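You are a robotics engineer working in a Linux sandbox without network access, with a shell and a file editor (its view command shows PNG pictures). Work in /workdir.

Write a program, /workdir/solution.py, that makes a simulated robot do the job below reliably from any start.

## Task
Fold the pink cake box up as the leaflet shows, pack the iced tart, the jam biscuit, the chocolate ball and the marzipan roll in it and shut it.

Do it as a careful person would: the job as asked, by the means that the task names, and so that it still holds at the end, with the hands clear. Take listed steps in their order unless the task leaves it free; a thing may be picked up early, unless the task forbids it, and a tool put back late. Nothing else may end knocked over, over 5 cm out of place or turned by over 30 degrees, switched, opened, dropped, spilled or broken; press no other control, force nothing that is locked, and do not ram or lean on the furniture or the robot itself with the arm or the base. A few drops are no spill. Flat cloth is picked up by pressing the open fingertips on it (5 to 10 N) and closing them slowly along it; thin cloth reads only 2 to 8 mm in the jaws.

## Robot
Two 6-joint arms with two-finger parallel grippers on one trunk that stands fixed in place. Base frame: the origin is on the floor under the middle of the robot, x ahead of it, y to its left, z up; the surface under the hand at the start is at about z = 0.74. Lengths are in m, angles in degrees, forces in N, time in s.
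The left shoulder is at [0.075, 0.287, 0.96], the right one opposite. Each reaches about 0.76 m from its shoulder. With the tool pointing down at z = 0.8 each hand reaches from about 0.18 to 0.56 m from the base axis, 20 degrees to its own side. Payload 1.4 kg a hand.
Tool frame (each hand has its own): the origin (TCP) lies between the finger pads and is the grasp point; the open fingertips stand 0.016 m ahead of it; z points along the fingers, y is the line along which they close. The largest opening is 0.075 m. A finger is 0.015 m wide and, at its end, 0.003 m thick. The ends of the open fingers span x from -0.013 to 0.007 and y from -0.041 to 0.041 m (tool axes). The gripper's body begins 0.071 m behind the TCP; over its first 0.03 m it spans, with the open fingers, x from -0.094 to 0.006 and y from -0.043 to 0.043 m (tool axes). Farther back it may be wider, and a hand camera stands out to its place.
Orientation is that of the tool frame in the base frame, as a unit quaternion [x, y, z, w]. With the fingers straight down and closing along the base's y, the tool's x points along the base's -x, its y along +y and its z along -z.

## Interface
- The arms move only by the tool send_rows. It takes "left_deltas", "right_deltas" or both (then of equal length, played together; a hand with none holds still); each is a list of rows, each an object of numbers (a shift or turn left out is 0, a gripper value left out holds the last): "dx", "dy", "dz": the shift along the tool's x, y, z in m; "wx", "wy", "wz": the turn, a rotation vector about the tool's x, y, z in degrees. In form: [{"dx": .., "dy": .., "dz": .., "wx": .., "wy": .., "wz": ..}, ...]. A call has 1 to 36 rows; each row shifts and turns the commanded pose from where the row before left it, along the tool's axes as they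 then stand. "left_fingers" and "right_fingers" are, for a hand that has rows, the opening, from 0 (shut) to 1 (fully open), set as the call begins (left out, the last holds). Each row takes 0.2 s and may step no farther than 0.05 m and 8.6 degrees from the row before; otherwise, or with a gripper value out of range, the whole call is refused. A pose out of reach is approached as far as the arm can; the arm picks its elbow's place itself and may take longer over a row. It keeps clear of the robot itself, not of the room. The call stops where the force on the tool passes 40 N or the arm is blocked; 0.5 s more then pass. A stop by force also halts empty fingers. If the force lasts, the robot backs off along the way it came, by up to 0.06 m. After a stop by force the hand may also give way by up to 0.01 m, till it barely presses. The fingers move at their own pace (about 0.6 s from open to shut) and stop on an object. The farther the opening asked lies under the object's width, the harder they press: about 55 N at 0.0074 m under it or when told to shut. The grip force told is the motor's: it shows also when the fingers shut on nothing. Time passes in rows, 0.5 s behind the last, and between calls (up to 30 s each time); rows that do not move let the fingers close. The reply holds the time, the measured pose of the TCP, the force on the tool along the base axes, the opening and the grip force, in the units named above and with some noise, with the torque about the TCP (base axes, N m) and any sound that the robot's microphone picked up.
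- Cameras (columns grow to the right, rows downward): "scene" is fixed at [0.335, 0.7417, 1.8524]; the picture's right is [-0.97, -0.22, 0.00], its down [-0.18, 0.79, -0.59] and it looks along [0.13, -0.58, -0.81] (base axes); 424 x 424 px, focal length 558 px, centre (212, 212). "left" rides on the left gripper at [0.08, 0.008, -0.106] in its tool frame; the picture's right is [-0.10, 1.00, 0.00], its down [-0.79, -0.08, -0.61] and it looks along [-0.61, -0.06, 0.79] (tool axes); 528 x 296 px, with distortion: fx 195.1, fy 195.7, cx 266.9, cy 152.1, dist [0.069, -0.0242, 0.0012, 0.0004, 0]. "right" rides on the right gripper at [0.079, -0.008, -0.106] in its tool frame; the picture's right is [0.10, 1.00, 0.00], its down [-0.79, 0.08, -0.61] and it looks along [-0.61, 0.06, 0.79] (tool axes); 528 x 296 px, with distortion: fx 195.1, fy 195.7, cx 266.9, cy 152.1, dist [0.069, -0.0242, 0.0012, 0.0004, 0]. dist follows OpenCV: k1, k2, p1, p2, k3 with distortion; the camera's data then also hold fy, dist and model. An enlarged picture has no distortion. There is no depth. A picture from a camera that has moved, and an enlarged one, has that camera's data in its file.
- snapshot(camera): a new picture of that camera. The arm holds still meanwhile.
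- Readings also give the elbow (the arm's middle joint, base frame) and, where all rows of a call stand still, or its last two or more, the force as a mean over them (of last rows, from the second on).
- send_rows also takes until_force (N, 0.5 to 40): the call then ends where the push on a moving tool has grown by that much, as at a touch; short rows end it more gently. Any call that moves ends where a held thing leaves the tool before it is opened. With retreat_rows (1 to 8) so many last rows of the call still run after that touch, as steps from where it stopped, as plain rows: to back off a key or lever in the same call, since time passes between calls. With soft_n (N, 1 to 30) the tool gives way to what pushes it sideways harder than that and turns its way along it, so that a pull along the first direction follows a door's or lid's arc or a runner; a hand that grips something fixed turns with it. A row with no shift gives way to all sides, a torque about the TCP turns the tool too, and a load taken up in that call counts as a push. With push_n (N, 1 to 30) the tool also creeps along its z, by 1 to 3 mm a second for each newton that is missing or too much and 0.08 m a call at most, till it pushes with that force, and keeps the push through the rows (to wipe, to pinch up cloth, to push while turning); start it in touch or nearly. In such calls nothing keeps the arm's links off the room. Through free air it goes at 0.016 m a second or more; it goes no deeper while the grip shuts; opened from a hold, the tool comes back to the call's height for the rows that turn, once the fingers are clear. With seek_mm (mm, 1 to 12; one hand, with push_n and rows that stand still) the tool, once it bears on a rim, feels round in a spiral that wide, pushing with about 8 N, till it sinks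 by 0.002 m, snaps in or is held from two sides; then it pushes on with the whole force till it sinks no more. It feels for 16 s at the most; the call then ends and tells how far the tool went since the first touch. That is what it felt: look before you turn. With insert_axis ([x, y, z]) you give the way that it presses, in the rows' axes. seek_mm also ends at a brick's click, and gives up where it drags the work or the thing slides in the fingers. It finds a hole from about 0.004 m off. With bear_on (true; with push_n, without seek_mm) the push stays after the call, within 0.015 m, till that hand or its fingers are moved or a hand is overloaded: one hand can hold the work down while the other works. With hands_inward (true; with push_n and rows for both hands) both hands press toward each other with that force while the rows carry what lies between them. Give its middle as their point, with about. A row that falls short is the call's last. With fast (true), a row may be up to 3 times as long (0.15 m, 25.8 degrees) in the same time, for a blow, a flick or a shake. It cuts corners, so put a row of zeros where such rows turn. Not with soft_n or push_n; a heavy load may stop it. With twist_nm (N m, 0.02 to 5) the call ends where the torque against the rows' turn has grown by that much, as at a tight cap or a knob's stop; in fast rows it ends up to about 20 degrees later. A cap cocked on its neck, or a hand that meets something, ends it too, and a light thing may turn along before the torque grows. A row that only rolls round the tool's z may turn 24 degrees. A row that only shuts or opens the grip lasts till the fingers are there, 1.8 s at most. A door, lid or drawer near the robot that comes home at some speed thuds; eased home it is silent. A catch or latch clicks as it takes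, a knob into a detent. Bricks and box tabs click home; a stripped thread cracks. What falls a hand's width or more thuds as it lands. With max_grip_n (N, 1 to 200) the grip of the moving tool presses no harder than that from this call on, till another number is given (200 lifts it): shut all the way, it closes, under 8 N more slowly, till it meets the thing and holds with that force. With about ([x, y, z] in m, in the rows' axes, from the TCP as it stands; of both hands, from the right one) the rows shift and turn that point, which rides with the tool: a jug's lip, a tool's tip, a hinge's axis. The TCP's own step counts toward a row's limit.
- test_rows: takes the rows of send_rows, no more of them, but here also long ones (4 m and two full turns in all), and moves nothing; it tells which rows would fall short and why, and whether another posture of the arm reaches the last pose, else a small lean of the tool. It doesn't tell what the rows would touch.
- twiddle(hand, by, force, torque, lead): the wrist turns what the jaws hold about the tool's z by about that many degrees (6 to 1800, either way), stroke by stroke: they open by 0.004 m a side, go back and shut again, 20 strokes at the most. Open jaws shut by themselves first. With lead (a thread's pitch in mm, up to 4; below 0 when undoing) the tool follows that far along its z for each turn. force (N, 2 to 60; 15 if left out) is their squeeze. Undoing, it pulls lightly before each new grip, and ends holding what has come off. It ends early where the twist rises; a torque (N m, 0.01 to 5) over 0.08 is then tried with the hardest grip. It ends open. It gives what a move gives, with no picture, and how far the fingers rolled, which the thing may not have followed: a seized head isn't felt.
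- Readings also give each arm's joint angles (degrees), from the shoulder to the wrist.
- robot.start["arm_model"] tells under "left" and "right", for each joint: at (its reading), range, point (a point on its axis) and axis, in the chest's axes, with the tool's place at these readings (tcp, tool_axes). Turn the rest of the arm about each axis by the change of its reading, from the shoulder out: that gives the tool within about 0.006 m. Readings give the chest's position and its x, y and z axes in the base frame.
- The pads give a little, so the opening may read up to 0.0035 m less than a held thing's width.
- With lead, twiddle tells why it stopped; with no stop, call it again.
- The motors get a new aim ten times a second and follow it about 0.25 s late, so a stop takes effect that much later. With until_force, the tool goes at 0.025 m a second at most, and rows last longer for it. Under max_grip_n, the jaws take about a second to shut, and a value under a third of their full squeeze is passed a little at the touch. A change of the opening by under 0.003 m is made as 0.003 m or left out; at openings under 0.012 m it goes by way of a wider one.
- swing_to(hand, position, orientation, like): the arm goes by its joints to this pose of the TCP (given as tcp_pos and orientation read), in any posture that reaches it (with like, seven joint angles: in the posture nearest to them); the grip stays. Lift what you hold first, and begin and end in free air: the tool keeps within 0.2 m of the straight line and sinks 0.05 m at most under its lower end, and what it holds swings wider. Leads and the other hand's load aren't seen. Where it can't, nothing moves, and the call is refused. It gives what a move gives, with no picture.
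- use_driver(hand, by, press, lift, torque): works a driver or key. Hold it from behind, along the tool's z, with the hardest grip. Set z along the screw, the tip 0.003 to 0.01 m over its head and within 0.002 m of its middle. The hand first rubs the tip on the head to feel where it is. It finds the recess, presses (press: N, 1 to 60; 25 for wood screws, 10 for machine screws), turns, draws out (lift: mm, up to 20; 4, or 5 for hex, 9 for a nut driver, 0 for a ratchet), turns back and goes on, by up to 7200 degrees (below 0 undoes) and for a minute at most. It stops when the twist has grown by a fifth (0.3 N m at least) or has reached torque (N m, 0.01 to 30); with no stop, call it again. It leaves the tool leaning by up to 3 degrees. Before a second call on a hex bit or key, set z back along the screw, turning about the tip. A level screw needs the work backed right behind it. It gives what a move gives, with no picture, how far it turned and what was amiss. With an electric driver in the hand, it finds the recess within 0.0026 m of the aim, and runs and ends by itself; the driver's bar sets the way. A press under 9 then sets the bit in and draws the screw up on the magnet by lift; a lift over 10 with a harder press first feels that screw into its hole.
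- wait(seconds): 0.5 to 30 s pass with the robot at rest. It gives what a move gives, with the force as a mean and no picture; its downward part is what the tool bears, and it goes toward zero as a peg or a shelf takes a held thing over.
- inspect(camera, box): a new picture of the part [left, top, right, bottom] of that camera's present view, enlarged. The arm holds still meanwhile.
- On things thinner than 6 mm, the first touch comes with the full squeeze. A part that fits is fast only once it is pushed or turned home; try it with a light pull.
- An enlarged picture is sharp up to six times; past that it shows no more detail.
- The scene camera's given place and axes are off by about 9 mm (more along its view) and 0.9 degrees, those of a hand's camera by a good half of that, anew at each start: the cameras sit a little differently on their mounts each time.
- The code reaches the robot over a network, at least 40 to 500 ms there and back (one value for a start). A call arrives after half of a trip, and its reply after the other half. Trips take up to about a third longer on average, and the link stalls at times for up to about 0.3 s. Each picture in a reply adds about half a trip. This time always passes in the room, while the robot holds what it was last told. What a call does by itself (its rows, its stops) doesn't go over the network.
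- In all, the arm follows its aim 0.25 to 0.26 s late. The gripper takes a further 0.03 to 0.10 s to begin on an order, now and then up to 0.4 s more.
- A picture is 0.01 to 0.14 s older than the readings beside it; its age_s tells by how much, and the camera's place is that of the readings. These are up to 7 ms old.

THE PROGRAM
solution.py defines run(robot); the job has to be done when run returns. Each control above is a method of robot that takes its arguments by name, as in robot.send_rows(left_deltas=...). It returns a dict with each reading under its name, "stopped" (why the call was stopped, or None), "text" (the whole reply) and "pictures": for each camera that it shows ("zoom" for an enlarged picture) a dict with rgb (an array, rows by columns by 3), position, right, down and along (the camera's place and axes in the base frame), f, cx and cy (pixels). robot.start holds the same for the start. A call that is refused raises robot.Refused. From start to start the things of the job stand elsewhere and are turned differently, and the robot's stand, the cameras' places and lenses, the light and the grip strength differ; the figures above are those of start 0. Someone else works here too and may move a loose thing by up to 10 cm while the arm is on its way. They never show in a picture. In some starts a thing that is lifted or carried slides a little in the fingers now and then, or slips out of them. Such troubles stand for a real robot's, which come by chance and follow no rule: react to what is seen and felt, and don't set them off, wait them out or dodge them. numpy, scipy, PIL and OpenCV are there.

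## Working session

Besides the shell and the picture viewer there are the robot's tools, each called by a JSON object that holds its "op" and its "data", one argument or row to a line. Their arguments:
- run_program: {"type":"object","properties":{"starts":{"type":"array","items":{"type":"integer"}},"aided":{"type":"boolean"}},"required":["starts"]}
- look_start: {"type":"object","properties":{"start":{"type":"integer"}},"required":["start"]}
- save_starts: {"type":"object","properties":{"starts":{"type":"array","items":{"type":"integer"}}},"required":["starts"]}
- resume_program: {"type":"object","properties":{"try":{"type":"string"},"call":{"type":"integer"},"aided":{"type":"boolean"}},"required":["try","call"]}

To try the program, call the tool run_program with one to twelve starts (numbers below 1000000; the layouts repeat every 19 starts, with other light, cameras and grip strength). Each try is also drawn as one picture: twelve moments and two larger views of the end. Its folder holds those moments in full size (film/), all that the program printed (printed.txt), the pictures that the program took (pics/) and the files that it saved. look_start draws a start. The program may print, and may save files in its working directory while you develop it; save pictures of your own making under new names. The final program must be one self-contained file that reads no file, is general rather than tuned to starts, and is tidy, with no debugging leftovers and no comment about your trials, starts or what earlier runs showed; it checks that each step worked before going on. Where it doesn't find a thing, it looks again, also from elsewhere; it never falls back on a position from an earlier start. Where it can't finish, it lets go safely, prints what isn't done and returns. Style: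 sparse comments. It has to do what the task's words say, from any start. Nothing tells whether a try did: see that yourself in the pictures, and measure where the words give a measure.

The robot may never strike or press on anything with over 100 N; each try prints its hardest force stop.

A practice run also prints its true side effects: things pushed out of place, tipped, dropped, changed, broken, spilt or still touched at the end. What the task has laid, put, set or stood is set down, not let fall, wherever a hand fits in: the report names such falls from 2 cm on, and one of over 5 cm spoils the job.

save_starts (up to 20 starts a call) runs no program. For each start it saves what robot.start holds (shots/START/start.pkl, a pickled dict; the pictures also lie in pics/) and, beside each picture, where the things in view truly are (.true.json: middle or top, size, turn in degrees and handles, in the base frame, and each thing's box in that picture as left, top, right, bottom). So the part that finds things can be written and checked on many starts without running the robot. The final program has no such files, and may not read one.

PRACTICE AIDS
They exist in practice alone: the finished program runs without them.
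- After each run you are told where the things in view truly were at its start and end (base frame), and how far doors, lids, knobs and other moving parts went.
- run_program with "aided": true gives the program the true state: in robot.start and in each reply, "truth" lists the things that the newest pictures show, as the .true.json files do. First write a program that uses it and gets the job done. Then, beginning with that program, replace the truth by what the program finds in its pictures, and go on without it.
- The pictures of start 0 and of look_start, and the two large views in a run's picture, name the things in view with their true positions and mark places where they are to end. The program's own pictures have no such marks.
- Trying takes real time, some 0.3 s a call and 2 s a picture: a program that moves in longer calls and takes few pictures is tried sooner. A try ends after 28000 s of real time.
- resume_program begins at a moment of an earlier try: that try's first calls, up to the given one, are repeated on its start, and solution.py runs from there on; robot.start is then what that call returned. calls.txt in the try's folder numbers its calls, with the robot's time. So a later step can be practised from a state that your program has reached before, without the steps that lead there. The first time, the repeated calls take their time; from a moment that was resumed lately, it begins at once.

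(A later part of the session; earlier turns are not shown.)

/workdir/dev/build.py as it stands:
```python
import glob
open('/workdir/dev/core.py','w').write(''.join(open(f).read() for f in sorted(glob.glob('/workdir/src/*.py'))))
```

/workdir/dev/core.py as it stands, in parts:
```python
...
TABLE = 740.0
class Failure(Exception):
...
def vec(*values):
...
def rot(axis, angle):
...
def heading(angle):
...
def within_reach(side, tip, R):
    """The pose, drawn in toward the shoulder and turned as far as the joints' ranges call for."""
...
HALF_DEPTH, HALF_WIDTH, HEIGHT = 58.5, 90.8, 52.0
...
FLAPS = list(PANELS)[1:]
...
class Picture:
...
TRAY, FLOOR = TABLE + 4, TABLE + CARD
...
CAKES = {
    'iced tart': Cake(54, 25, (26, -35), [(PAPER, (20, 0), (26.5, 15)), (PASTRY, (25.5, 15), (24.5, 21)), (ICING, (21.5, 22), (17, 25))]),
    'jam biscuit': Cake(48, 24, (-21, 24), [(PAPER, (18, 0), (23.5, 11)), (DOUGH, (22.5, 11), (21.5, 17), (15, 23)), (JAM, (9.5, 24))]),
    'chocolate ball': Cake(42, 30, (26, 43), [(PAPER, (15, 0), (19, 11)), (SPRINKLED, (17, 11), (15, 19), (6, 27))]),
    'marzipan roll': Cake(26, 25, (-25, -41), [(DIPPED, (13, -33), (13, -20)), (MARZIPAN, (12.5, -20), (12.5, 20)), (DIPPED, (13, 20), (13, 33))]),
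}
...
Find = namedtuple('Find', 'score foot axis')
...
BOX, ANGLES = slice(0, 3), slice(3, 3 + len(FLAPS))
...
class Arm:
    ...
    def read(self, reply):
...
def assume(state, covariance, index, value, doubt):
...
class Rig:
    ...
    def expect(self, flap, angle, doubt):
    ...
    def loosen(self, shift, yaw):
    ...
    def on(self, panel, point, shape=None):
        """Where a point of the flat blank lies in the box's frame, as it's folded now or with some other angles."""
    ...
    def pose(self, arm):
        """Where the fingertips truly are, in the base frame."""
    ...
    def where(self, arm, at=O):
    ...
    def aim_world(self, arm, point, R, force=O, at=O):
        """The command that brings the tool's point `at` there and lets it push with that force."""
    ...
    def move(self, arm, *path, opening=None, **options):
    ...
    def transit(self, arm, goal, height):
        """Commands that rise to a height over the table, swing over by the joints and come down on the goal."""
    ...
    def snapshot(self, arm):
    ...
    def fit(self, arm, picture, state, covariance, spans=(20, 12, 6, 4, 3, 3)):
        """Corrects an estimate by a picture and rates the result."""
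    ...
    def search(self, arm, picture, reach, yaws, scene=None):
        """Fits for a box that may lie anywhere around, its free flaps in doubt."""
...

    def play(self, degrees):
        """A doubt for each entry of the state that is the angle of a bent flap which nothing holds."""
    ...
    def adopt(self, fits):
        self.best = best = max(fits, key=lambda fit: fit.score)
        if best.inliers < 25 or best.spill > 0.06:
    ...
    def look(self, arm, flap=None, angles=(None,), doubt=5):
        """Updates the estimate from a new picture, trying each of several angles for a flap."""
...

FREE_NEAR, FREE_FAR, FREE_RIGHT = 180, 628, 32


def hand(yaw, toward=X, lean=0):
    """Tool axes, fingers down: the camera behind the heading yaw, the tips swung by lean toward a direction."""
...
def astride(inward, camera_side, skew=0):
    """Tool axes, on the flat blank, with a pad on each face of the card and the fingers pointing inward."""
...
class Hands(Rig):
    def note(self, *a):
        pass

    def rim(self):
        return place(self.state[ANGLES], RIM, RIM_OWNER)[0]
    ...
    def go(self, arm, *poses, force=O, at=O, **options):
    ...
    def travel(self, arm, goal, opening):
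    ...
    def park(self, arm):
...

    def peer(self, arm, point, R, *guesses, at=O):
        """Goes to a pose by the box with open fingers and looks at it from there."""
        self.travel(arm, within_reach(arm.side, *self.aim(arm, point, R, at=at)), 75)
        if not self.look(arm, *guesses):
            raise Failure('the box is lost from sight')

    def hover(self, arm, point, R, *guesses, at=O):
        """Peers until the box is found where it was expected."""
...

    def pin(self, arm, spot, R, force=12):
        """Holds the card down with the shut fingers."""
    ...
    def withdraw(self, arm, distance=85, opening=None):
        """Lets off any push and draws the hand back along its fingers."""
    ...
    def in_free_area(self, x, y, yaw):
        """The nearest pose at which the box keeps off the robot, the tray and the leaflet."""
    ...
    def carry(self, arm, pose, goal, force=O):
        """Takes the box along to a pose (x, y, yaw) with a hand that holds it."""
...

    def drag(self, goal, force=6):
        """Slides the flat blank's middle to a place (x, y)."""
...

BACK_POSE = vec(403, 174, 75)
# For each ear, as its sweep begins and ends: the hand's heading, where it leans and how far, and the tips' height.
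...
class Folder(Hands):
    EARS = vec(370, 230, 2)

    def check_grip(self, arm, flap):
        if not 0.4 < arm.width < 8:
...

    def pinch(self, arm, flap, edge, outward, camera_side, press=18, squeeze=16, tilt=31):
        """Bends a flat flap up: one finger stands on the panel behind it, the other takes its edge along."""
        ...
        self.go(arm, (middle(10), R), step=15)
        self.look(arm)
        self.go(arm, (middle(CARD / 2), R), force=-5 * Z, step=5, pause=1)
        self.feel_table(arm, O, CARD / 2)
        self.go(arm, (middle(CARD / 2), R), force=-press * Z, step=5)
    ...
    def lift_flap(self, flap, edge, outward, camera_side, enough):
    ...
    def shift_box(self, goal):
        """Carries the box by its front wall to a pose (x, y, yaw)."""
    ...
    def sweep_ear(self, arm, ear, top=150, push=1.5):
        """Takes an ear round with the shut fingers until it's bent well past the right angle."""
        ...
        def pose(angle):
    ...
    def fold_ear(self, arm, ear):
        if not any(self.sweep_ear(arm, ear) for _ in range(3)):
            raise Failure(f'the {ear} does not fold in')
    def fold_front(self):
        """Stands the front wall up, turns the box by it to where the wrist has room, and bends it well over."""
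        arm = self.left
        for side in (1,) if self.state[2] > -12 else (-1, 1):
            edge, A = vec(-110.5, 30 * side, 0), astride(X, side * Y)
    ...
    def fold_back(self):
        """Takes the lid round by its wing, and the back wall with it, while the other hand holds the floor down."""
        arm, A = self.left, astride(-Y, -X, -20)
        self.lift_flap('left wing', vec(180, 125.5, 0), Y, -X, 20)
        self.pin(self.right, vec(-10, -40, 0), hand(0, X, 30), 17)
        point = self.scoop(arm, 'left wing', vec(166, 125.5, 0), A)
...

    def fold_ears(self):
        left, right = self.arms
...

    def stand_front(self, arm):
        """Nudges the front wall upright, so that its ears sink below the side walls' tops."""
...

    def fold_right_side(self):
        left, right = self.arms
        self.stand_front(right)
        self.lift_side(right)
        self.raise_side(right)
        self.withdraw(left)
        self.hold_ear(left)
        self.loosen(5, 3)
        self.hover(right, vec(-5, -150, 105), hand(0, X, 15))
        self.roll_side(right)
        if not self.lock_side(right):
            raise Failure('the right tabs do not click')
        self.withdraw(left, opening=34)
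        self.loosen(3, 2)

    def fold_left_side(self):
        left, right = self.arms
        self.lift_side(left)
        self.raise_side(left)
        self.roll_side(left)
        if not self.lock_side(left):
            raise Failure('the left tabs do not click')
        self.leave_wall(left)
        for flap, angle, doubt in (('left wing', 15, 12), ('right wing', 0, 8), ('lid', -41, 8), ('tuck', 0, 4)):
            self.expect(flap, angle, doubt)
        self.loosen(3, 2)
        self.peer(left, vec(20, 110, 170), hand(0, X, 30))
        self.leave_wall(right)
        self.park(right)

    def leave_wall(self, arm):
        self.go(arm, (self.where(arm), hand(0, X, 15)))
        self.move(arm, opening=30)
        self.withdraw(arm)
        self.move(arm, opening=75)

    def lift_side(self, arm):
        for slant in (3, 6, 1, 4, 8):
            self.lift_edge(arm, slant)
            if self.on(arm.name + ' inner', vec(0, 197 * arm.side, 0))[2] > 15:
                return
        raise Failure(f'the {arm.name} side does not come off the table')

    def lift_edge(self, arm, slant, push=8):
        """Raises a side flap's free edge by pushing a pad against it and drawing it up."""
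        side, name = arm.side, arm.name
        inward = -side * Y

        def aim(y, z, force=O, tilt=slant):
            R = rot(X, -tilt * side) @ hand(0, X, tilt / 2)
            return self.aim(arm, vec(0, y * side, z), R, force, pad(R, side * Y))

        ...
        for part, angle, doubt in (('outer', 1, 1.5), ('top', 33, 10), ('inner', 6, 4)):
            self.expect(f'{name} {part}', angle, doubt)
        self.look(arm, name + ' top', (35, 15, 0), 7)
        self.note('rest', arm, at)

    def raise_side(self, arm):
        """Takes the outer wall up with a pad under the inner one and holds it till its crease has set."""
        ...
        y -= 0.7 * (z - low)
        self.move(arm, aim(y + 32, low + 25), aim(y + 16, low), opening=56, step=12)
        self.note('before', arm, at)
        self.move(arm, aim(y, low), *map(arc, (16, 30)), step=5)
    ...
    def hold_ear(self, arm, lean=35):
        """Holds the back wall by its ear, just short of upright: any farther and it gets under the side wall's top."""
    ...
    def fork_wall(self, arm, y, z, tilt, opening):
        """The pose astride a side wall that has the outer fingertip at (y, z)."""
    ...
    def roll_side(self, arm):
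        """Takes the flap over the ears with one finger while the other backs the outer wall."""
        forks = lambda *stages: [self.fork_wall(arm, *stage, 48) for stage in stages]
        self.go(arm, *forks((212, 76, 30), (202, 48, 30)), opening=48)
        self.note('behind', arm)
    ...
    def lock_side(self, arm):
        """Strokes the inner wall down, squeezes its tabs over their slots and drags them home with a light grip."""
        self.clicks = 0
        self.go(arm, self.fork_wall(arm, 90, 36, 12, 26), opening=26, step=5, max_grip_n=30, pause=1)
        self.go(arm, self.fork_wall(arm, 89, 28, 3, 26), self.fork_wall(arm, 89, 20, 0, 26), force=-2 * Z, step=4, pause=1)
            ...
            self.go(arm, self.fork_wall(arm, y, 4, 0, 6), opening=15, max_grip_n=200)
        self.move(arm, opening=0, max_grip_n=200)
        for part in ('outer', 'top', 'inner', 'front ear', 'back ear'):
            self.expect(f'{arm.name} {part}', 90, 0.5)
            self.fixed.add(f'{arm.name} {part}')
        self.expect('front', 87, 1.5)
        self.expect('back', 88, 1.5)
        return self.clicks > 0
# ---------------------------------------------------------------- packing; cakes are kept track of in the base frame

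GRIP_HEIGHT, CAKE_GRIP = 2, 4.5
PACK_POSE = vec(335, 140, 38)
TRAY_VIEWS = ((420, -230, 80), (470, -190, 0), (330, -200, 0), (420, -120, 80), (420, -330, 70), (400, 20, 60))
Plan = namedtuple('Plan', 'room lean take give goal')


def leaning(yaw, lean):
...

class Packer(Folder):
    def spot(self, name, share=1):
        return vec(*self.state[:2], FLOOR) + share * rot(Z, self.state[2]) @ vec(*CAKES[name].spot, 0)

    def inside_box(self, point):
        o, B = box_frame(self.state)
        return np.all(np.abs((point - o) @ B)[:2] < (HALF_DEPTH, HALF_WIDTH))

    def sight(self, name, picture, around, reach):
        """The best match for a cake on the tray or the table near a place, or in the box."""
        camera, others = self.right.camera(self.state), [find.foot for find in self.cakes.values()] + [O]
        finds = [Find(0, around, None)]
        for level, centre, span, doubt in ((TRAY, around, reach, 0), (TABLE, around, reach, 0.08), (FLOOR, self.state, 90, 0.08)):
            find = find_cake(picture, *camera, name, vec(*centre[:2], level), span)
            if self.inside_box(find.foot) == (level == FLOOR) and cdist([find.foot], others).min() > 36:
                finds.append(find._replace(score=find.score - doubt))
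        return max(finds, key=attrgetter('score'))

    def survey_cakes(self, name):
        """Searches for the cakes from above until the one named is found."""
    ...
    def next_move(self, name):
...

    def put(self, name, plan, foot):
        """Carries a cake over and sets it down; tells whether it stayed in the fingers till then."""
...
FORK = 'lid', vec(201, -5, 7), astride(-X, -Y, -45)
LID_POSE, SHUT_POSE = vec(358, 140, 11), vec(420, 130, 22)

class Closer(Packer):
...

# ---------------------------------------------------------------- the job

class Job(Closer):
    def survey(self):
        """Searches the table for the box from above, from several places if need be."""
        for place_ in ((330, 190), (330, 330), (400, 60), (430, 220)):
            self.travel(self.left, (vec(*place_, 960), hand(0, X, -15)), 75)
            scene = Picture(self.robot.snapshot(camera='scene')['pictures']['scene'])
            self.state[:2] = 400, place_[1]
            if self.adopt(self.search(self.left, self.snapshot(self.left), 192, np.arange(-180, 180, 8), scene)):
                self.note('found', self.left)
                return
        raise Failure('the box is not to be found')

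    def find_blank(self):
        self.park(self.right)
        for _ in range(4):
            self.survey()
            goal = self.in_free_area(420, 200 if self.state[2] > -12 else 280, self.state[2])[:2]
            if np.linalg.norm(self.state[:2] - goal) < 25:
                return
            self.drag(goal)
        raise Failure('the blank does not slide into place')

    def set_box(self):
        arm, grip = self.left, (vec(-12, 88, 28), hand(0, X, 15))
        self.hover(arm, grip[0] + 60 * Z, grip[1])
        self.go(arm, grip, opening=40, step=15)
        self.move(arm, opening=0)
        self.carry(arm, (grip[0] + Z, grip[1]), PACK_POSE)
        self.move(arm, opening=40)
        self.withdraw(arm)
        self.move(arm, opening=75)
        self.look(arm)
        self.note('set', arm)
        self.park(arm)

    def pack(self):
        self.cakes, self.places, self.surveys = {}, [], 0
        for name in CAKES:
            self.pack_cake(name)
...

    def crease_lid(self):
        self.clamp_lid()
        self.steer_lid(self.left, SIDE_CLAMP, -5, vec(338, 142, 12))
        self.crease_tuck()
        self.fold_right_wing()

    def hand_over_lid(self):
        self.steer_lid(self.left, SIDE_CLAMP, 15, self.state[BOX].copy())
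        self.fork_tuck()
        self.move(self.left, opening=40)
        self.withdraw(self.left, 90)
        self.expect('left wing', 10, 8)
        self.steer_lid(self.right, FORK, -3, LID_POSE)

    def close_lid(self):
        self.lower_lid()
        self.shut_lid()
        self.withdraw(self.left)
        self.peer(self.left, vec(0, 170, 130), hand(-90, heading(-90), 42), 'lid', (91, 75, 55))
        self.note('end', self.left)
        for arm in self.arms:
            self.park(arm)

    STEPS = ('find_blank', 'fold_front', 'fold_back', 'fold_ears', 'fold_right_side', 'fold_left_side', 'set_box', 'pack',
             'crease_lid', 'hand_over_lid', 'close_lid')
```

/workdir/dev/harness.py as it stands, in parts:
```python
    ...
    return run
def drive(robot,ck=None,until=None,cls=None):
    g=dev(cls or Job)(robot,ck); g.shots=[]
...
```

View /workdir/m.png

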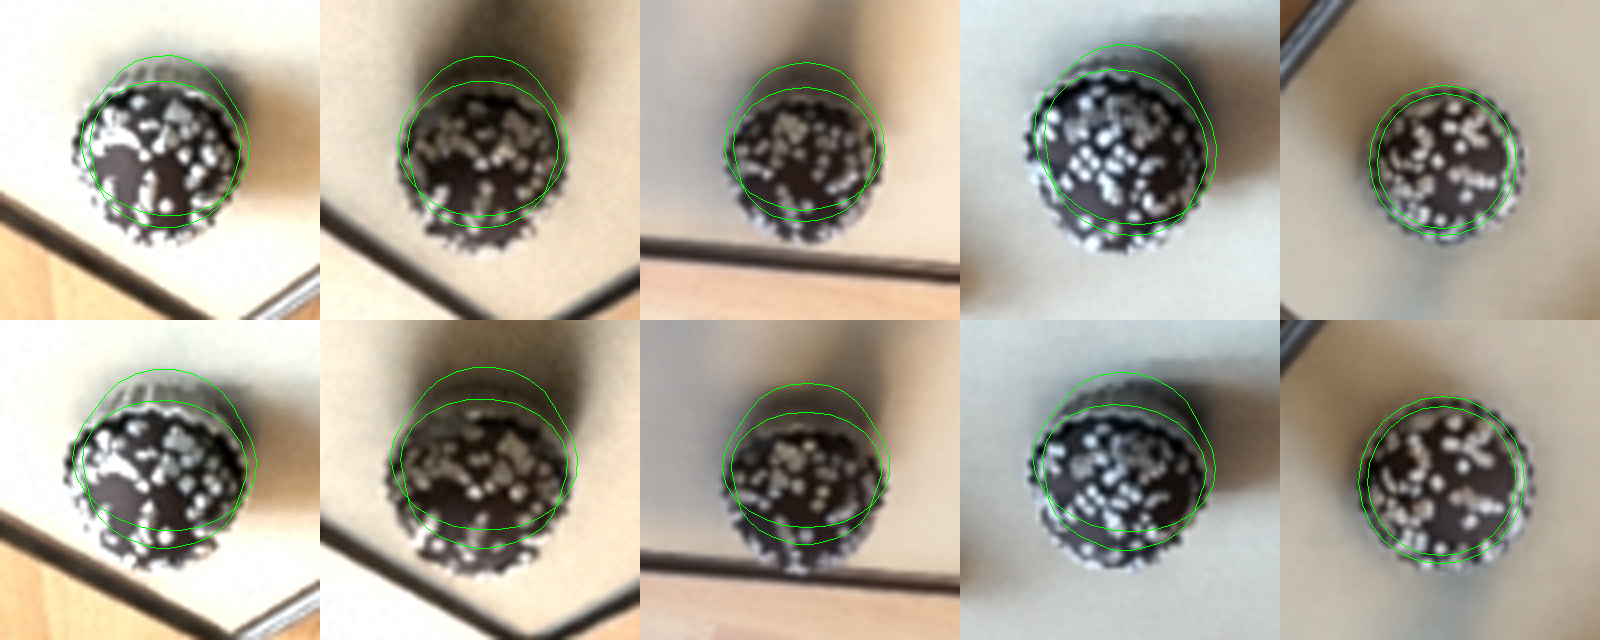

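```bash
cd /workdir && python3 - <<'E'
def sub(p,a,b,n=1):
    s=open(p).read(); assert s.count(a)>=1,(p,a); assert n==0 or s.count(a)==n,(p,a,s.count(a)); open(p,'w').write(s.replace(a,b))
def cut(p,a,b,new):
    s=open(p).read(); i=s.index(a); j=s.index(b,i) if b else len(s); open(p,'w').write(s[:i]+new+s[j:])
R='src/c_rig.py'; H='src/d_hands.py'; F='src/e_fold.py'; P='src/f_pack.py'; G='src/g_shut.py'; J='src/h_job.py'
sub(R,"""    def play(self, degrees):""","""    def reshape(self, arm, picture, best, flaps):
        \"\"\"Betters a fit by trying flaps at all sorts of angles, one after the other.\"\"\"
        for flap, angle in product(flaps * 2, range(-46, 93, 23)):
            if flap not in self.fixed and (angle >= 0 or flap == 'lid'):
                state, covariance = best.state.copy(), self.covariance.copy()
                for i, doubt in zip([0, 1, 2] + [ANGLES.start + FLAPS.index(each) for each in flaps], [12, 12, 4] + [10] * 9):
                    assume(state, covariance, i, state[i], doubt)
                state[ANGLES.start + FLAPS.index(flap)] = angle
                best = max(best, self.fit(arm, picture, state, covariance), key=attrgetter('score'))
        return best

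    def play(self, degrees):""")
sub(H,"""    def pin(self, arm, spot, R, force=12):""","""    def survey(self, flaps=()):
        \"\"\"Searches the table for the box from above, from several places if need be; the flaps named may stand anyhow.\"\"\"
        arm = self.left
        for x, y in SURVEY_PLACES:
            self.travel(arm, within_reach(1, vec(x, y, 960), hand(0, X, -15)), 75)
            scene, picture = Picture(self.robot.snapshot(camera='scene')['pictures']['scene']), self.snapshot(arm)
            self.state[:2] = 400, y
            best = max(self.search(arm, picture, 192, np.arange(-180, 180, 8), scene), key=attrgetter('score'))
            if self.adopt([self.reshape(arm, picture, best._replace(score=-np.inf) if flaps else best, flaps)]):
                self.note('found', arm)
                return
        raise Failure('the box is not to be found')

    def clear_hands(self):
        for arm in self.arms:
            if self.pose(arm)[0][2] < TABLE + 195:
                self.move(arm, self.aim_world(arm, *self.pose(arm)), opening=min(75, arm.width + 22), max_grip_n=200, pause=3)
                self.withdraw(arm, 70)
            self.park(arm)

    def astray(self, pose):
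        return np.linalg.norm(self.state[:2] - pose[:2]) > 30 or abs(self.state[2] - pose[2]) > 12

    def pin(self, arm, spot, R, force=12):""")
sub(H,"FREE_NEAR, FREE_FAR, FREE_RIGHT = 180, 628, 32\n","FREE_NEAR, FREE_FAR, FREE_RIGHT = 180, 628, 32\nSURVEY_PLACES = (330, 190), (330, 330), (400, 60), (430, 220)\n")
sub(H,"def drag(self, goal, force=6):","def drag(self, goal, force):")

sub(F,"BACK_POSE = vec(403, 174, 75)","BACK_POSE, EARS_POSE = vec(403, 174, 75), vec(370, 230, 2)")
sub(F,"    EARS = vec(370, 230, 2)\n\n","")
sub(F,"""    def pinch(self, arm,""","""    def check_fold(self, flap, least):
        if self.angle(flap) < least:
            raise Failure(f'the {flap} does not stay folded')

    def place_blank(self):
        for force in (6, 10, 12, 12, 12, 12):
            goal = self.in_free_area(420, 200 if self.state[2] > -12 else 280, self.state[2])[:2]
            if np.linalg.norm(self.state[:2] - goal) < 25:
                return
            self.drag(goal, force)
            self.survey()
        raise Failure('the blank does not slide into place')

    def pinch(self, arm,""")
sub(F,"""        if not any(self.sweep_ear(arm, ear) for _ in range(3)):""","""        if self.angle(ear) < 70 and not any(self.sweep_ear(arm, ear) for _ in range(3)):""")
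sub(F,"""        arm = self.left
        for side in (1,) if""","""        if self.angle('front') > 70:
            return
        arm = self.left
        self.place_blank()
        for side in (1,) if""")
sub(F,"""            self.look(arm)
            self.note('front done', arm)
""","""            self.confirm(arm)
            self.note('front done', arm)
        self.check_fold('front', 70)
""")
sub(F,"""        arm, A = self.left, astride(-Y, -X, -20)
        self.lift_flap('left wing', vec(180, 125.5, 0), Y, -X, 20)
""","""        if self.angle('back') > 62:
            return
        arm, A, edge = self.left, astride(-Y, -X, -20), vec(180, 125.5, 0)
        if self.astray(BACK_POSE):
            self.shift_box(BACK_POSE)
        if self.on('left wing', edge)[2] < 16:
            self.lift_flap('left wing', edge, Y, -X, 20)
""")
sub(F,"""        self.look(arm)
        self.note('back done', arm)
""","""        self.confirm(arm)
        self.note('back done', arm)
        self.check_fold('back', 62)
""")
cut(F,"    def fold_ears(self):","    def stand_front","""    def fold_left_ears(self):
        left, right = self.arms
        self.shift_box(EARS_POSE)
        self.park(left)
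        self.pin(right, vec(10, -50, 0), hand(-30, heading(30), 30))
        for ear in ('left front ear', 'left back ear'):
            self.fold_ear(left, ear)
        self.withdraw(right)
        self.park(right)

""")
cut(F,"    def fold_right_side(self):","    def leave_wall","""    def fold_right_side(self):
        left, right = self.arms
        if self.angle('right outer') > 82:
            return self.count_locked(right)
        if self.astray(EARS_POSE):
            self.shift_box(EARS_POSE)
        self.pin(left, vec(0, 50, 0), hand(-75, heading(-90), 35))
        for ear in ('right front ear', 'right back ear'):
            self.fold_ear(right, ear)
        self.stand_front(right)
        self.raise_side(right)
        self.withdraw(left)
        self.hold_ear(left)
        self.loosen(5, 3)
        self.hover(right, vec(-5, -150, 105), hand(0, X, 15))
        self.roll_side(right)
        self.lock_side(right)
        self.withdraw(left, opening=34)
        self.loosen(3, 2)

    def fold_left_side(self):
        left, right = self.arms
        if self.angle('left outer') > 82:
            return self.count_locked(left)
        if right.width > 10 or self.where(right)[2] > HEIGHT:
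            self.grip_wall(right)
        self.raise_side(left)
        self.hover(left, vec(-5, 150, 105), hand(0, X, 15))
        self.roll_side(left)
        self.lock_side(left)
        self.leave_wall(left)
        for flap, angle, doubt in (('left wing', 15, 12), ('right wing', 0, 8), ('lid', -41, 8), ('tuck', 0, 4)):
            self.expect(flap, angle, doubt)
        self.loosen(3, 2)
        self.peer(left, vec(20, 110, 170), hand(0, X, 30))
        self.leave_wall(right)
        self.park(right)

    def grip_wall(self, arm):
        tip, R = vec(-12, 88 * arm.side, 28), hand(0, X, 15)
        self.hover(arm, tip + 60 * Z, R)
        self.go(arm, (tip, R), opening=40, step=15)
        self.move(arm, opening=0)
        return tip, R

""")
cut(F,"    def lift_side(self, arm):","    def lift_edge","""    def lift_side(self, arm):
        for slant in (3, 6, 1, 4, 8, None):
            if self.on(arm.name + ' inner', vec(0, 197 * arm.side, 0))[2] > 15:
                return
            if slant:
                self.lift_edge(arm, slant)
        raise Failure(f'the {arm.name} side does not come off the table')

""")
sub(F,"""        side, name = arm.side, arm.name
        R = rot(X, -35 * side) @ hand(0, X, 10)
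""","""        side, name = arm.side, arm.name
        if self.angle(name + ' outer') > 35:
            return
        self.lift_side(arm)
        R = rot(X, -35 * side) @ hand(0, X, 10)
""")
sub(F,"""        self.move(arm, aim(y + 32, low + 25), aim(y + 16, low), opening=56, step=12)
""","""        if self.where(arm)[2] > 120:
            self.travel(arm, aim(y + 32, low + 60), 75)
        self.move(arm, aim(y + 32, low + 25), aim(y + 16, low), opening=56, step=12)
""")
sub(F,"""            self.expect(f'{name} {part}', angle, doubt)
        self.look(arm)
        self.note('rest', arm, at)
""","""            self.expect(f'{name} {part}', angle, doubt)
        self.confirm(arm)
        self.note('rest', arm, at)
        self.check_fold(name + ' outer', 25)
""")
sub(F,"""        self.hover(left, vec(-5, 150, 105), hand(0, X, 15))
""","""        if self.where(left)[2] > 120:
            self.hover(left, vec(-5, 150, 105), hand(0, X, 15))
""")
sub(F,"""        self.go(arm, *forks((212, 76, 30), (202, 48, 30)), opening=48)""","""        self.clicks = 0
        self.go(arm, *forks((212, 76, 30), (202, 48, 30)), opening=48)""")
sub(F,"""        self.clicks = 0
        self.go(arm, self.fork_wall(arm, 90, 36, 12, 26)""","""        self.go(arm, self.fork_wall(arm, 90, 36, 12, 26)""")
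cut(F,"""        self.move(arm, opening=0, max_grip_n=200)
        for part in ('outer',""",None,"""        self.move(arm, opening=0, max_grip_n=200)
        if not self.clicks:
            for part in ('outer', 'top', 'inner'):
                self.expect(f'{arm.name} {part}', 65, 15)
            raise Failure(f'the {arm.name} tabs do not click')
        self.count_locked(arm)

    def count_locked(self, arm):
        for part in ('outer', 'top', 'inner', 'front ear', 'back ear'):
            self.expect(f'{arm.name} {part}', 90, 0.5)
            self.fixed.add(f'{arm.name} {part}')
        self.expect('front', 87, 1.5)
        self.expect('back', 88, 1.5)
""")
sub(H,"""        self.travel(arm, within_reach(arm.side, *self.aim(arm, point, R, at=at)), 75)
        if not self.look(arm, *guesses):
            raise Failure('the box is lost from sight')
""","""        self.travel(arm, within_reach(arm.side, *self.aim(arm, point, R, at=at)), 75)
        self.confirm(arm, *guesses)
""")
sub(H,"""    def peer(self,""","""    def confirm(self, arm, *guesses):
        if not self.look(arm, *guesses):
            raise Failure('the box does not look as it should')

    def peer(self,""")

sub(P,"GRIP_HEIGHT, CAKE_GRIP = 2, 4.5","GRIP_HEIGHT, CARRY_HEIGHT, CAKE_GRIP = 2, 80, 4.5")
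sub(P,"""class Packer(Folder):
""","""class Packer(Folder):
    def __init__(self, robot):
        super().__init__(robot)
        self.cakes, self.packed, self.places, self.surveys = {}, [], [], 0

    def set_box(self):
        \"\"\"Takes the box by its left wall to where the right hand reaches all of its floor.\"\"\"
        arm = self.left
        tip, R = self.grip_wall(arm)
        self.carry(arm, (tip + Z, R), PACK_POSE)
        self.move(arm, opening=40)
        self.withdraw(arm)
        self.move(arm, opening=75)
        self.confirm(arm)
        self.note('set', arm)
        self.park(arm)

""")
cut(P,"    def put(self, name, plan, foot):",None,'''    def bring(self, name, R, foot):
        """Carries a cake over its spot in the box; tells whether the box is there to take it."""
        arm = self.right
        aim = lambda: self.aim_world(arm, self.spot(name) + CARRY_HEIGHT * Z, R, at=foot)
        for _ in range(3):
            above = aim()
            self.move(arm, *self.transit(arm, above, CARRY_HEIGHT), step=25, swing=7)
            if not self.holding(name) or not self.look(arm) or self.astray(PACK_POSE):
                return False
            if np.linalg.norm(aim()[0] - above[0]) < 15:
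                return True
        return False

    def put(self, name, plan, foot):
        """Sets a cake down at its goal, or back where it was; tells whether it stayed in the fingers till then."""
        arm, yaw, goals = self.right, plan.give, [plan.goal]
        aim = lambda goal, height: self.aim_world(arm, goal + height * Z, leaning(yaw, plan.lean), at=foot)
        if self.inside_box(plan.goal) and self.bring(name, leaning(yaw, plan.lean), foot):
            goals = [self.spot(name, share) for share in (1, 0.85, 0.7)]
            self.move(arm, aim(goals[0], 62), step=10)
        elif self.holding(name):
            height = 40
            if self.inside_box(plan.goal):
                yaw, goals, height = plan.take, [self.cakes[name].foot], CARRY_HEIGHT
            self.move(arm, *self.transit(arm, aim(goals[0], 45), height), step=25, swing=7)
        if not self.holding(name):
            return False
        self.move(arm, aim(goals[0], 30), step=8, pause=1)
        self.snapshot(arm)
        for goal in goals:
            self.move(arm, aim(goal, 30), aim(goal, -2), step=6, pause=1)
            self.note('down', arm, foot)
            if self.where(arm, foot)[2] < goal[2] - TABLE + 5:
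                break
        held = self.holding(name)
        self.move(arm, opening=CAKES[name].width + 4, max_grip_n=200, pause=1)
        self.move(arm, aim(goal, 85), step=12)
        self.move(arm, opening=75)
        self.cakes[name] = Find(1, goal, None if self.cakes[name].axis is None else yaw)
        return held

    def pack_cake(self, name):
        for _ in range(8):
            if self.astray(PACK_POSE):
                self.park(self.right)
                self.set_box()
            for each in self.packed:
                self.cakes[each] = self.cakes[each]._replace(foot=self.spot(each))
            if name not in self.cakes:
                self.survey_cakes(name)
            if np.linalg.norm(self.cakes[name].foot - self.spot(name)) < 21:
                return self.packed.append(name)
            plan = self.next_move(name)
            self.note(f'{name} plan {np.rint(plan[:4])}')
            foot = self.pick(name, plan)
            if foot is not None and self.put(name, plan, foot):
                self.recheck(name, 14, 0.3)
            elif self.right.width < 74:
                self.move(self.right, opening=min(75, CAKES[name].width + 20), max_grip_n=200)
                self.cakes.pop(name, None)
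        raise Failure(f'the {name} does not get into the box')

    def pack(self):
        for name in CAKES:
            if name not in self.packed:
                self.pack_cake(name)
        self.park(self.right)


''')
open(G,'a').write('''
    def crease_lid(self):
        self.clamp_lid()
        self.steer_lid(self.left, SIDE_CLAMP, -5, TUCK_POSE)
        if self.angle('tuck') < 45:
            self.crease_tuck()
        if self.angle('right wing') < 70:
            self.fold_right_wing()

    def hand_over_lid(self):
        self.steer_lid(self.left, SIDE_CLAMP, 15, self.state[BOX].copy())
        self.fork_tuck()
        self.move(self.left, opening=40)
        self.withdraw(self.left, 90)
        self.expect('left wing', 10, 8)
        self.steer_lid(self.right, FORK, -3, LID_POSE)

    def close_lid(self):
        self.lower_lid()
        self.shut_lid()
        self.withdraw(self.left)
        self.peer(self.left, vec(0, 170, 130), hand(-90, heading(-90), 42), 'lid', (91, 75, 55))
        self.note('end', self.left)
        self.check_fold('lid', 84)

    def shut(self):
        if self.angle('lid') < 84:
            self.crease_lid()
            self.hand_over_lid()
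            self.close_lid()
''')
sub(G,"LID_POSE, SHUT_POSE = vec(358, 140, 11), vec(420, 130, 22)","TUCK_POSE, LID_POSE, SHUT_POSE = vec(338, 142, 12), vec(358, 140, 11), vec(420, 130, 22)")
open(J,'w').write('''

# ---------------------------------------------------------------- the job

# Each step, in words, and the flaps whose angles are in doubt after it has gone wrong.
STEPS = (
    (Closer.survey, 'finding the blank', ()),
    (Closer.fold_front, 'the front wall', ('front',)),
    (Closer.fold_back, 'the back wall', ('back', 'lid', 'left wing')),
    (Closer.fold_left_ears, 'the left ears', ('left front ear', 'left back ear', 'front', 'back', 'lid')),
    (Closer.fold_right_side, 'the right ears and side wall', ('right outer', 'right top', 'right inner', 'right front ear', 'right back ear')),
    (Closer.fold_left_side, 'the left side wall', ('left outer', 'left top', 'left inner', 'left front ear', 'left back ear')),
    (Closer.pack, 'packing the cakes', ('lid', 'left wing')),
    (Closer.shut, 'shutting the lid', ('lid', 'tuck', 'left wing', 'right wing')),
)


def attempt(job, step, flaps):
    """Does a step; after a failure it lets go, sees how the box stands and takes the step up from there."""
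    for tries in range(1, 4):
        try:
            if tries > 1:
                job.clear_hands()
                job.survey(flaps)
            return step(job)
        except (Failure, job.robot.Refused, ValueError) as failure:
            if tries == 3:
                raise Failure(failure)
            print(f'Once more, as {failure}.')


def run(robot):
    job = Closer(robot)
    job.clear_hands()
    for done, (step, _, flaps) in enumerate(STEPS):
        try:
            attempt(job, step, flaps)
        except Failure as failure:
            print(f'Giving up, as {failure}. Not done:', ', '.join(words for _, words, _ in STEPS[done:]))
            break
    job.clear_hands()
''')
cut('dev/harness.py',"def drive(",None,'''NAMES=[s[0].__name__ for s in STEPS]
def drive(robot,ck=None,until=None,cls=None):
    g=dev(cls or Closer)(robot,ck); g.shots=[]
    if ck is None: g.park(g.right)
    name=ck and os.path.basename(ck)[3:-4]
    first=0 if ck is None else NAMES.index({'find_blank':'survey','set_box':'fold_left_side'}.get(name,name))+1
    if not hasattr(g,'packed'): g.cakes,g.packed,g.places,g.surveys={},[],[],0
    for step,(_,_,flaps) in zip(NAMES[first:],STEPS[first:]):
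        g.step=step
        def logged(g):
            try: getattr(g,step)()
            except Exception as e:
                log('RETRY',g.robot.n,repr(e),[f.name for f in traceback.extract_tb(e.__traceback__)][1:]); g.film(); raise
        try: attempt(g,logged,flaps)
        except Exception:
            log(traceback.format_exc()[-300:]); print('FAILED in',step); g.film(); break
        if step=='pack' and g.robot.truth:
            T=g.robot.truth; b=T['pink cake box']; B=rot(Z,b['yaw']+90)
            log('  ',*[f"{n[:5]} {(np.array(T[n]['centre'])-b['centre'])*1e3@B} t{T[n]['tilt']}" for n in CAKES])
        g.ck(step)
        if step==until: return g
    g.clear_hands()
    return g
''')
sub(J,"    job.clear_hands()\n    for done","    job.park(job.right)\n    for done")
E
python3 dev/build.py; cat dev/dbg.py | head -20; cat solution.py; python3 -c "
import sys; sys.path.insert(0,'dev'); import harness"; python3 -m pyflakes dev/core.py 2>&1 | head
```

```text
from core import *
import core,time,pickle
np.set_printoptions(suppress=True,precision=1,linewidth=200)
LOG=[None]
def log(*a):
    if LOG[0] is None: LOG[0]=open('log.txt','w')
    print(*a,file=LOG[0],flush=True)
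def tname(f):
    w=f.split()
    if len(w)==1: return {'front':'front wall','back':'back wall','lid':'lid','tuck':'tuck flap'}[f]
    return w[0]+' '+{'outer':'outer wall','top':'wall top','inner':'inner wall','wing':'lid wing'}.get(w[1],' '.join(w[1:]))
def short(f): return ''.join(w[0] for w in f.split()) if ' ' in f else f
def overlay(pic,p,R,angles,k=1.5):
    im=cv2.resize(pic.rgb[:,:,::-1],None,fx=k,fy=k,interpolation=cv2.INTER_CUBIC)
    px=np.clip(pic.project((place(angles,RIM,RIM_OWNER)[0]-p)@R),-2e3,2e3)
    for i in range(len(PANELS)): cv2.polylines(im,[np.int32(((px[RIM_OWNER==i]+.5)*k-.5)*16)],True,(255,255,0),1,cv2.LINE_AA,4)
    return im
def show(s):
    z=s.R[:,2]; return f"{s.arm.name[0]} p{np.rint(s.points[0]).astype(int).tolist()} yaw{bearing(-s.R[:,0]):.0f} lean{np.degrees(np.arccos(-z[2])):.0f}@{bearing(z):.0f} room{s.room:.0f}"
import sys; sys.path.insert(0,'/workdir/dev')
from harness import *
@guard
def run(robot): drive(robot)
python3.13: No module named pyflakes
```

```bash
cd /workdir && python3 - <<'E'
def sub(p,a,b,n=1):
    s=open(p).read(); assert s.count(a)>=1,(p,a); assert n==0 or s.count(a)==n,(p,a,s.count(a)); open(p,'w').write(s.replace(a,b))
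P='src/f_pack.py'
sub(P,"""        self.cakes[name] = Find(1, goal, None if self.cakes[name].axis is None else yaw)
""","""        self.cakes[name] = Find(1, goal, None if self.cakes[name].axis is None else yaw)
        if self.inside_box(plan.goal) and goal[2] != FLOOR:
            raise Failure('the box is not where it was')
""")
sub(P,"""        if self.inside_box(plan.goal) and self.bring""","""        packing = plan.goal[2] == FLOOR
        if packing and self.bring""")
sub(P,"""            height = 40
            if self.inside_box(plan.goal):
                yaw, goals, height = plan.take, [self.cakes[name].foot], CARRY_HEIGHT
            self.move(arm, *self.transit(arm, aim(goals[0], 45), height), step=25, swing=7)
""","""            if packing:
                yaw, goals = plan.take, [self.cakes[name].foot]
            self.move(arm, *self.transit(arm, aim(goals[0], 45), CARRY_HEIGHT if packing else 45), step=25, swing=7)
""")
sub(P,"if self.inside_box(plan.goal) and goal[2] != FLOOR:","if packing and goal[2] != FLOOR:")
E
python3 dev/build.py; grep -h -o 'back done.*' runs/0[6-8]*/log.txt | grep -o ' back=[^ ]*' | tr '\n' ' '; grep -h -o 'front done.*' runs/08*/log.txt | grep -o ' front=[^ ]*' | tr '\n' ' '; grep -h -o ' rest .*' runs/084*/log.txt | grep -o ' [lr][fb]e=[^ ]*' | sort | uniq -c | sort -k2 | awk '{print $2}' | tr '\n' ' ' | cut -c1-900
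cat > mk.py <<'E'
"""builds the self-contained program from src without the notes"""
import glob,re,sys
s=''.join(open(f).read() for f in sorted(glob.glob('/workdir/src/*.py')))
s=s.replace("    def note(self, *a):\n        pass\n\n","").replace("self.best = best =","best =")
s=''.join(l for l in s.splitlines(True) if not re.match(r'\s*self\.note\(',l))
compile(s,'solution.py','exec'); open(sys.argv[1] if len(sys.argv)>1 else '/workdir/solution.py','w').write(s)
E
python3 mk.py /tmp/sol.py; wc /tmp/sol.py
```

```text
 back=74(75)  back=75(74)  back=73(74)  back=72(73)  back=74(76)  back=72(72)  back=73(74)  back=73(74)  back=72(72)  back=74(73)  back=76(74)  back=75(75)  back=74(74)  back=66(69)  back=74(74)  back=76(75)  back=70(71)  back=73(74)  back=75(76)  back=74(74)  back=73(73)  back=73(73)  back=73(74)  front=86(88)  front=59(57)  front=86(91)  front=86(92)  front=86(86)  front=86(90) lbe=-1(-2) lbe=87(86) lbe=88(86) lfe=85(88) lfe=86(87) lfe=86(88) lfe=86(89) lfe=87(86) lfe=88(86) rbe=-0(-2) rbe=-0(-3) rbe=-1(-2) rbe=-1(-3) rbe=-1(-4) rbe=85(86) rbe=86(86) rbe=87(86) rbe=89(86) rfe=84(86) rfe=84(87) rfe=85(86) rfe=85(87) rfe=86(86) rfe=86(87) 
 1808 10927 88590 /tmp/sol.py
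```

{"op": "run_program", "data": {
  "starts": [1,2,3,4,5,6,7,12,13,15,16,18],
  "aided": true
}}

```text
start 1: the program ran to its end; ended at 856 s after 555 calls; force stops 0; side effects: none; picture: runs/085_start1/film.png
truly, at the start (base frame, m): pink cake box middle [0.386, 0.184, 0.741], turned -56.0 degrees; iced tart middle [0.561, -0.219, 0.756], turned 177.0 degrees; pink cake box inside top [0.389, 0.186, 0.742], turned -56.0 degrees; jam biscuit middle [0.465, -0.213, 0.756], turned 177.0 degrees; chocolate ball middle [0.568, -0.099, 0.759], turned 177.0 degrees; marzipan roll middle [0.472, -0.093, 0.756], turned -177.0 degrees; pink cake box front wall middle [0.316, 0.138, 0.741], turned to 0.0 degrees (shut 90.0, open 0.0); pink cake box back wall middle [0.456, 0.231, 0.741], turned to -0.0 degrees (shut 90.0, open 0.0); pink cake box left outer wall middle [0.321, 0.282, 0.741], turned to -0.0 degrees (shut 90.0, open 0.0); pink cake box left front ear middle [0.254, 0.233, 0.741], turned to -0.0 degrees (shut 90.0, open 0.0); pink cake box right outer wall middle [0.451, 0.087, 0.741], turned to -0.0 degrees (shut 90.0, open 0.0); pink cake box right front ear middle [0.38, 0.043, 0.741], turned to -0.0 degrees (shut 90.0, open 0.0); pink cake box left wall top middle [0.306, 0.305, 0.741], turned to 0.0 degrees (shut 90.0, open 0.0); pink cake box right wall top middle [0.466, 0.063, 0.741], turned to 0.0 degrees (shut 90.0, open 0.0); pink cake box left back ear middle [0.392, 0.325, 0.741], turned to 0.0 degrees (shut 90.0, open 0.0); pink cake box right back ear middle [0.518, 0.135, 0.741], turned to 0.0 degrees (shut 90.0, open 0.0)
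truly, at the end (base frame, m): pink cake box left wall top middle [0.383, 0.203, 0.793], turned to 89.2 degrees (shut 90.0, open 0.0); pink cake box left outer wall middle [0.382, 0.205, 0.767], turned to 89.5 degrees (shut 90.0, open 0.0); cake sheet middle [0.517, -0.156, 0.744], turned 177.0 degrees; pink cake box lid middle [0.42, 0.122, 0.791], turned to 90.7 degrees (shut 90.0, open 0.0); pink cake box right wall top middle [0.457, 0.041, 0.793], turned to 88.4 degrees (shut 90.0, open 0.0); pink cake box tuck flap middle [0.371, 0.099, 0.766], turned to 95.3 degrees (shut 90.0, open 0.0); pink cake box front wall middle [0.367, 0.097, 0.767], turned to 89.1 degrees (shut 90.0, open 0.0); pink cake box right outer wall middle [0.458, 0.039, 0.767], turned to 89.5 degrees (shut 90.0, open 0.0); pink cake box right lid wing middle [0.453, 0.047, 0.771], turned to 92.1 degrees (shut 90.0, open 0.0); pink cake box right inner wall middle [0.456, 0.044, 0.768], turned to 90.8 degrees (shut 90.0, open 0.0)
truly, parts that move: pink cake box front wall turns from 90 (shut) to 0 (open) degrees: 0 at the start, 0 to 145.1 on the way, 89.1 at the end; pink cake box back wall turns from 90 (shut) to 0 (open) degrees: -0 at the start, -0.1 to 137.7 on the way, 91.5 at the end; pink cake box left outer wall turns from 90 (shut) to 0 (open) degrees: -0 at the start, -0 to 90.5 on the way, 89.5 at the end; pink cake box left front ear turns from 90 (shut) to 0 (open) degrees: -0 at the start, -8.9 to 155.5 on the way, 89.5 at the end; pink cake box right outer wall turns from 90 (shut) to 0 (open) degrees: -0 at the start, -0.1 to 90.5 on the way, 89.5 at the end; pink cake box right front ear turns from 90 (shut) to 0 (open) degrees: -0 at the start, -8.9 to 141.1 on the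 way, 89.5 at the end; pink cake box left wall top turns from 90 (shut) to 0 (open) degrees: 0 at the start, 0 to 103.6 on the way, 89.2 at the end; pink cake box right wall top turns from 90 (shut) to 0 (open) degrees: 0 at the start, 0 to 101 on the way, 88.4 at the end

start 2: the program ran to its end; ended at 1004 s after 590 calls; force stops 1, the hardest at 40 N; side effects: none; picture: runs/085_start2/film.png
truly, at the start (base frame, m): pink cake box middle [0.37, 0.208, 0.741], turned -114.0 degrees; iced tart middle [0.441, -0.298, 0.756], turned 111.0 degrees; pink cake box inside top [0.374, 0.207, 0.742], turned -114.0 degrees; jam biscuit middle [0.407, -0.208, 0.756], turned 111.0 degrees; chocolate ball middle [0.553, -0.255, 0.759], turned 111.0 degrees; marzipan roll middle [0.519, -0.166, 0.756], turned 117.0 degrees; pink cake box right outer wall middle [0.323, 0.101, 0.741], turned to -0.0 degrees (shut 90.0, open 0.0); pink cake box right wall top middle [0.312, 0.075, 0.741], turned to 0.0 degrees (shut 90.0, open 0.0); pink cake box right front ear middle [0.249, 0.137, 0.741], turned to -0.0 degrees (shut 90.0, open 0.0); pink cake box right inner wall middle [0.301, 0.05, 0.741], turned to 0.0 degrees (shut 90.0, open 0.0); pink cake box right back ear middle [0.401, 0.071, 0.741], turned to 0.0 degrees (shut 90.0, open 0.0); pink cake box front wall middle [0.293, 0.242, 0.741], turned to 0.0 degrees (shut 90.0, open 0.0); pink cake box back wall middle [0.448, 0.175, 0.741], turned to -0.0 degrees (shut 90.0, open 0.0); pink cake box right lid wing middle [0.485, 0.047, 0.741], turned to 0.0 degrees (shut 90.0, open 0.0); pink cake box lid middle [0.524, 0.141, 0.741], turned to 0.0 degrees (shut 90.0, open 0.0); pink cake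 box left outer wall middle [0.417, 0.316, 0.741], turned to -0.0 degrees (shut 90.0, open 0.0)
truly, at the end (base frame, m): cake sheet middle [0.48, -0.232, 0.744], turned 111.0 degrees; pink cake box left wall top middle [0.38, 0.229, 0.793], turned to 88.7 degrees (shut 90.0, open 0.0); pink cake box left outer wall middle [0.379, 0.231, 0.767], turned to 89.5 degrees (shut 90.0, open 0.0); pink cake box left inner wall middle [0.381, 0.226, 0.768], turned to 90.5 degrees (shut 90.0, open 0.0); pink cake box lid middle [0.422, 0.15, 0.791], turned to 90.6 degrees (shut 90.0, open 0.0); pink cake box tuck flap middle [0.372, 0.123, 0.766], turned to 89.0 degrees (shut 90.0, open 0.0); pink cake box front wall middle [0.37, 0.122, 0.767], turned to 89.0 degrees (shut 90.0, open 0.0); pink cake box right wall top middle [0.464, 0.072, 0.793], turned to 87.6 degrees (shut 90.0, open 0.0)
truly, parts that move: pink cake box right outer wall turns from 90 (shut) to 0 (open) degrees: -0 at the start, -0 to 90.5 on the way, 89.5 at the end; pink cake box right wall top turns from 90 (shut) to 0 (open) degrees: 0 at the start, 0 to 102.4 on the way, 87.6 at the end; pink cake box right front ear turns from 90 (shut) to 0 (open) degrees: -0 at the start, -8.4 to 145.3 on the way, 89.5 at the end; pink cake box right inner wall turns from 90 (shut) to 0 (open) degrees: 0 at the start, 0 to 108.1 on the way, 91.6 at the end; pink cake box right back ear turns from 90 (shut) to 0 (open) degrees: 0 at the start, -0.1 to 146.9 on the way, 89.5 at the end; pink cake box front wall turns from 90 (shut) to 0 (open) degrees: 0 at the start, 0 to 144.8 on the way, 89 at the end; pink cake box back wall turns from 90 (shut) to 0 (open) degrees: -0 at the start, -0.1 to 136.8 on the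 way, 91.4 at the end; pink cake box right lid wing turns from 90 (shut) to 0 (open) degrees: 0 at the start, 0 to 156.8 on the way, 92.5 at the end

start 3: the program ran to its end; ended at 906 s after 559 calls; force stops 0; side effects: none; picture: runs/085_start3/film.png
truly, at the start (base frame, m): pink cake box middle [0.323, 0.16, 0.741], turned -58.0 degrees; iced tart middle [0.476, -0.259, 0.756], turned 148.0 degrees; pink cake box inside top [0.326, 0.162, 0.742], turned -58.0 degrees; jam biscuit middle [0.394, -0.209, 0.756], turned 148.0 degrees; chocolate ball middle [0.539, -0.158, 0.759], turned 148.0 degrees; marzipan roll middle [0.458, -0.107, 0.756], turned 154.0 degrees; pink cake box right front ear middle [0.312, 0.02, 0.741], turned to -0.0 degrees (shut 90.0, open 0.0); pink cake box right outer wall middle [0.384, 0.061, 0.741], turned to -0.0 degrees (shut 90.0, open 0.0); pink cake box front wall middle [0.251, 0.116, 0.741], turned to 0.0 degrees (shut 90.0, open 0.0); pink cake box right wall top middle [0.399, 0.036, 0.741], turned to 0.0 degrees (shut 90.0, open 0.0); pink cake box right inner wall middle [0.414, 0.013, 0.741], turned to 0.0 degrees (shut 90.0, open 0.0); pink cake box right back ear middle [0.453, 0.107, 0.741], turned to 0.0 degrees (shut 90.0, open 0.0); pink cake box back wall middle [0.395, 0.205, 0.741], turned to -0.0 degrees (shut 90.0, open 0.0); pink cake box left front ear middle [0.192, 0.214, 0.741], turned to -0.0 degrees (shut 90.0, open 0.0); pink cake box left outer wall middle [0.261, 0.26, 0.741], turned to -0.0 degrees (shut 90.0, open 0.0); pink cake box right lid wing middle [0.521, 0.163, 0.741], turned to 0.0 degrees (shut 90.0, open 0.0)
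truly, at the end (base frame, m): cake sheet middle [0.467, -0.183, 0.744], turned 148.0 degrees; pink cake box left wall top middle [0.383, 0.219, 0.793], turned to 91.2 degrees (shut 90.0, open 0.0); pink cake box left outer wall middle [0.382, 0.221, 0.767], turned to 89.5 degrees (shut 90.0, open 0.0); pink cake box left inner wall middle [0.384, 0.216, 0.767], turned to 88.0 degrees (shut 90.0, open 0.0); pink cake box left lid wing middle [0.384, 0.212, 0.771], turned to 88.8 degrees (shut 90.0, open 0.0); pink cake box lid middle [0.421, 0.138, 0.791], turned to 90.7 degrees (shut 90.0, open 0.0); pink cake box tuck flap middle [0.372, 0.115, 0.766], turned to 94.7 degrees (shut 90.0, open 0.0); pink cake box front wall middle [0.368, 0.113, 0.767], turned to 89.1 degrees (shut 90.0, open 0.0); pink cake box right wall top middle [0.46, 0.058, 0.793], turned to 91.2 degrees (shut 90.0, open 0.0); pink cake box right outer wall middle [0.461, 0.056, 0.767], turned to 89.5 degrees (shut 90.0, open 0.0); pink cake box right lid wing middle [0.456, 0.063, 0.771], turned to 88.8 degrees (shut 90.0, open 0.0); pink cake box right inner wall middle [0.459, 0.061, 0.767], turned to 88.0 degrees (shut 90.0, open 0.0)
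truly, parts that move: pink cake box right front ear turns from 90 (shut) to 0 (open) degrees: -0 at the start, -7.9 to 145.2 on the way, 89.5 at the end; pink cake box right outer wall turns from 90 (shut) to 0 (open) degrees: -0 at the start, -0.1 to 90.4 on the way, 89.5 at the end; pink cake box front wall turns from 90 (shut) to 0 (open) degrees: 0 at the start, 0 to 144.5 on the way, 89.1 at the end; pink cake box right wall top turns from 90 (shut) to 0 (open) degrees: 0 at the start, 0 to 102.4 on the way, 91.2 at the end; pink cake box right inner wall turns from 90 (shut) to 0 (open) degrees: 0 at the start, 0 to 107.1 on the way, 88 at the end; pink cake box right back ear turns from 90 (shut) to 0 (open) degrees: 0 at the start, -1.3 to 153.3 on the way, 89.5 at the end; pink cake box back wall turns from 90 (shut) to 0 (open) degrees: -0 at the start, -0.1 to 137.8 on the way, 91.5 at the end; pink cake box left front ear turns from 90 (shut) to 0 (open) degrees: -0 at the start, -7.9 to 148.7 on the way, 89.5 at the end

start 4: the program ran to its end; ended at 947 s after 603 calls; force stops 0; side effects: none; picture: runs/085_start4/film.png
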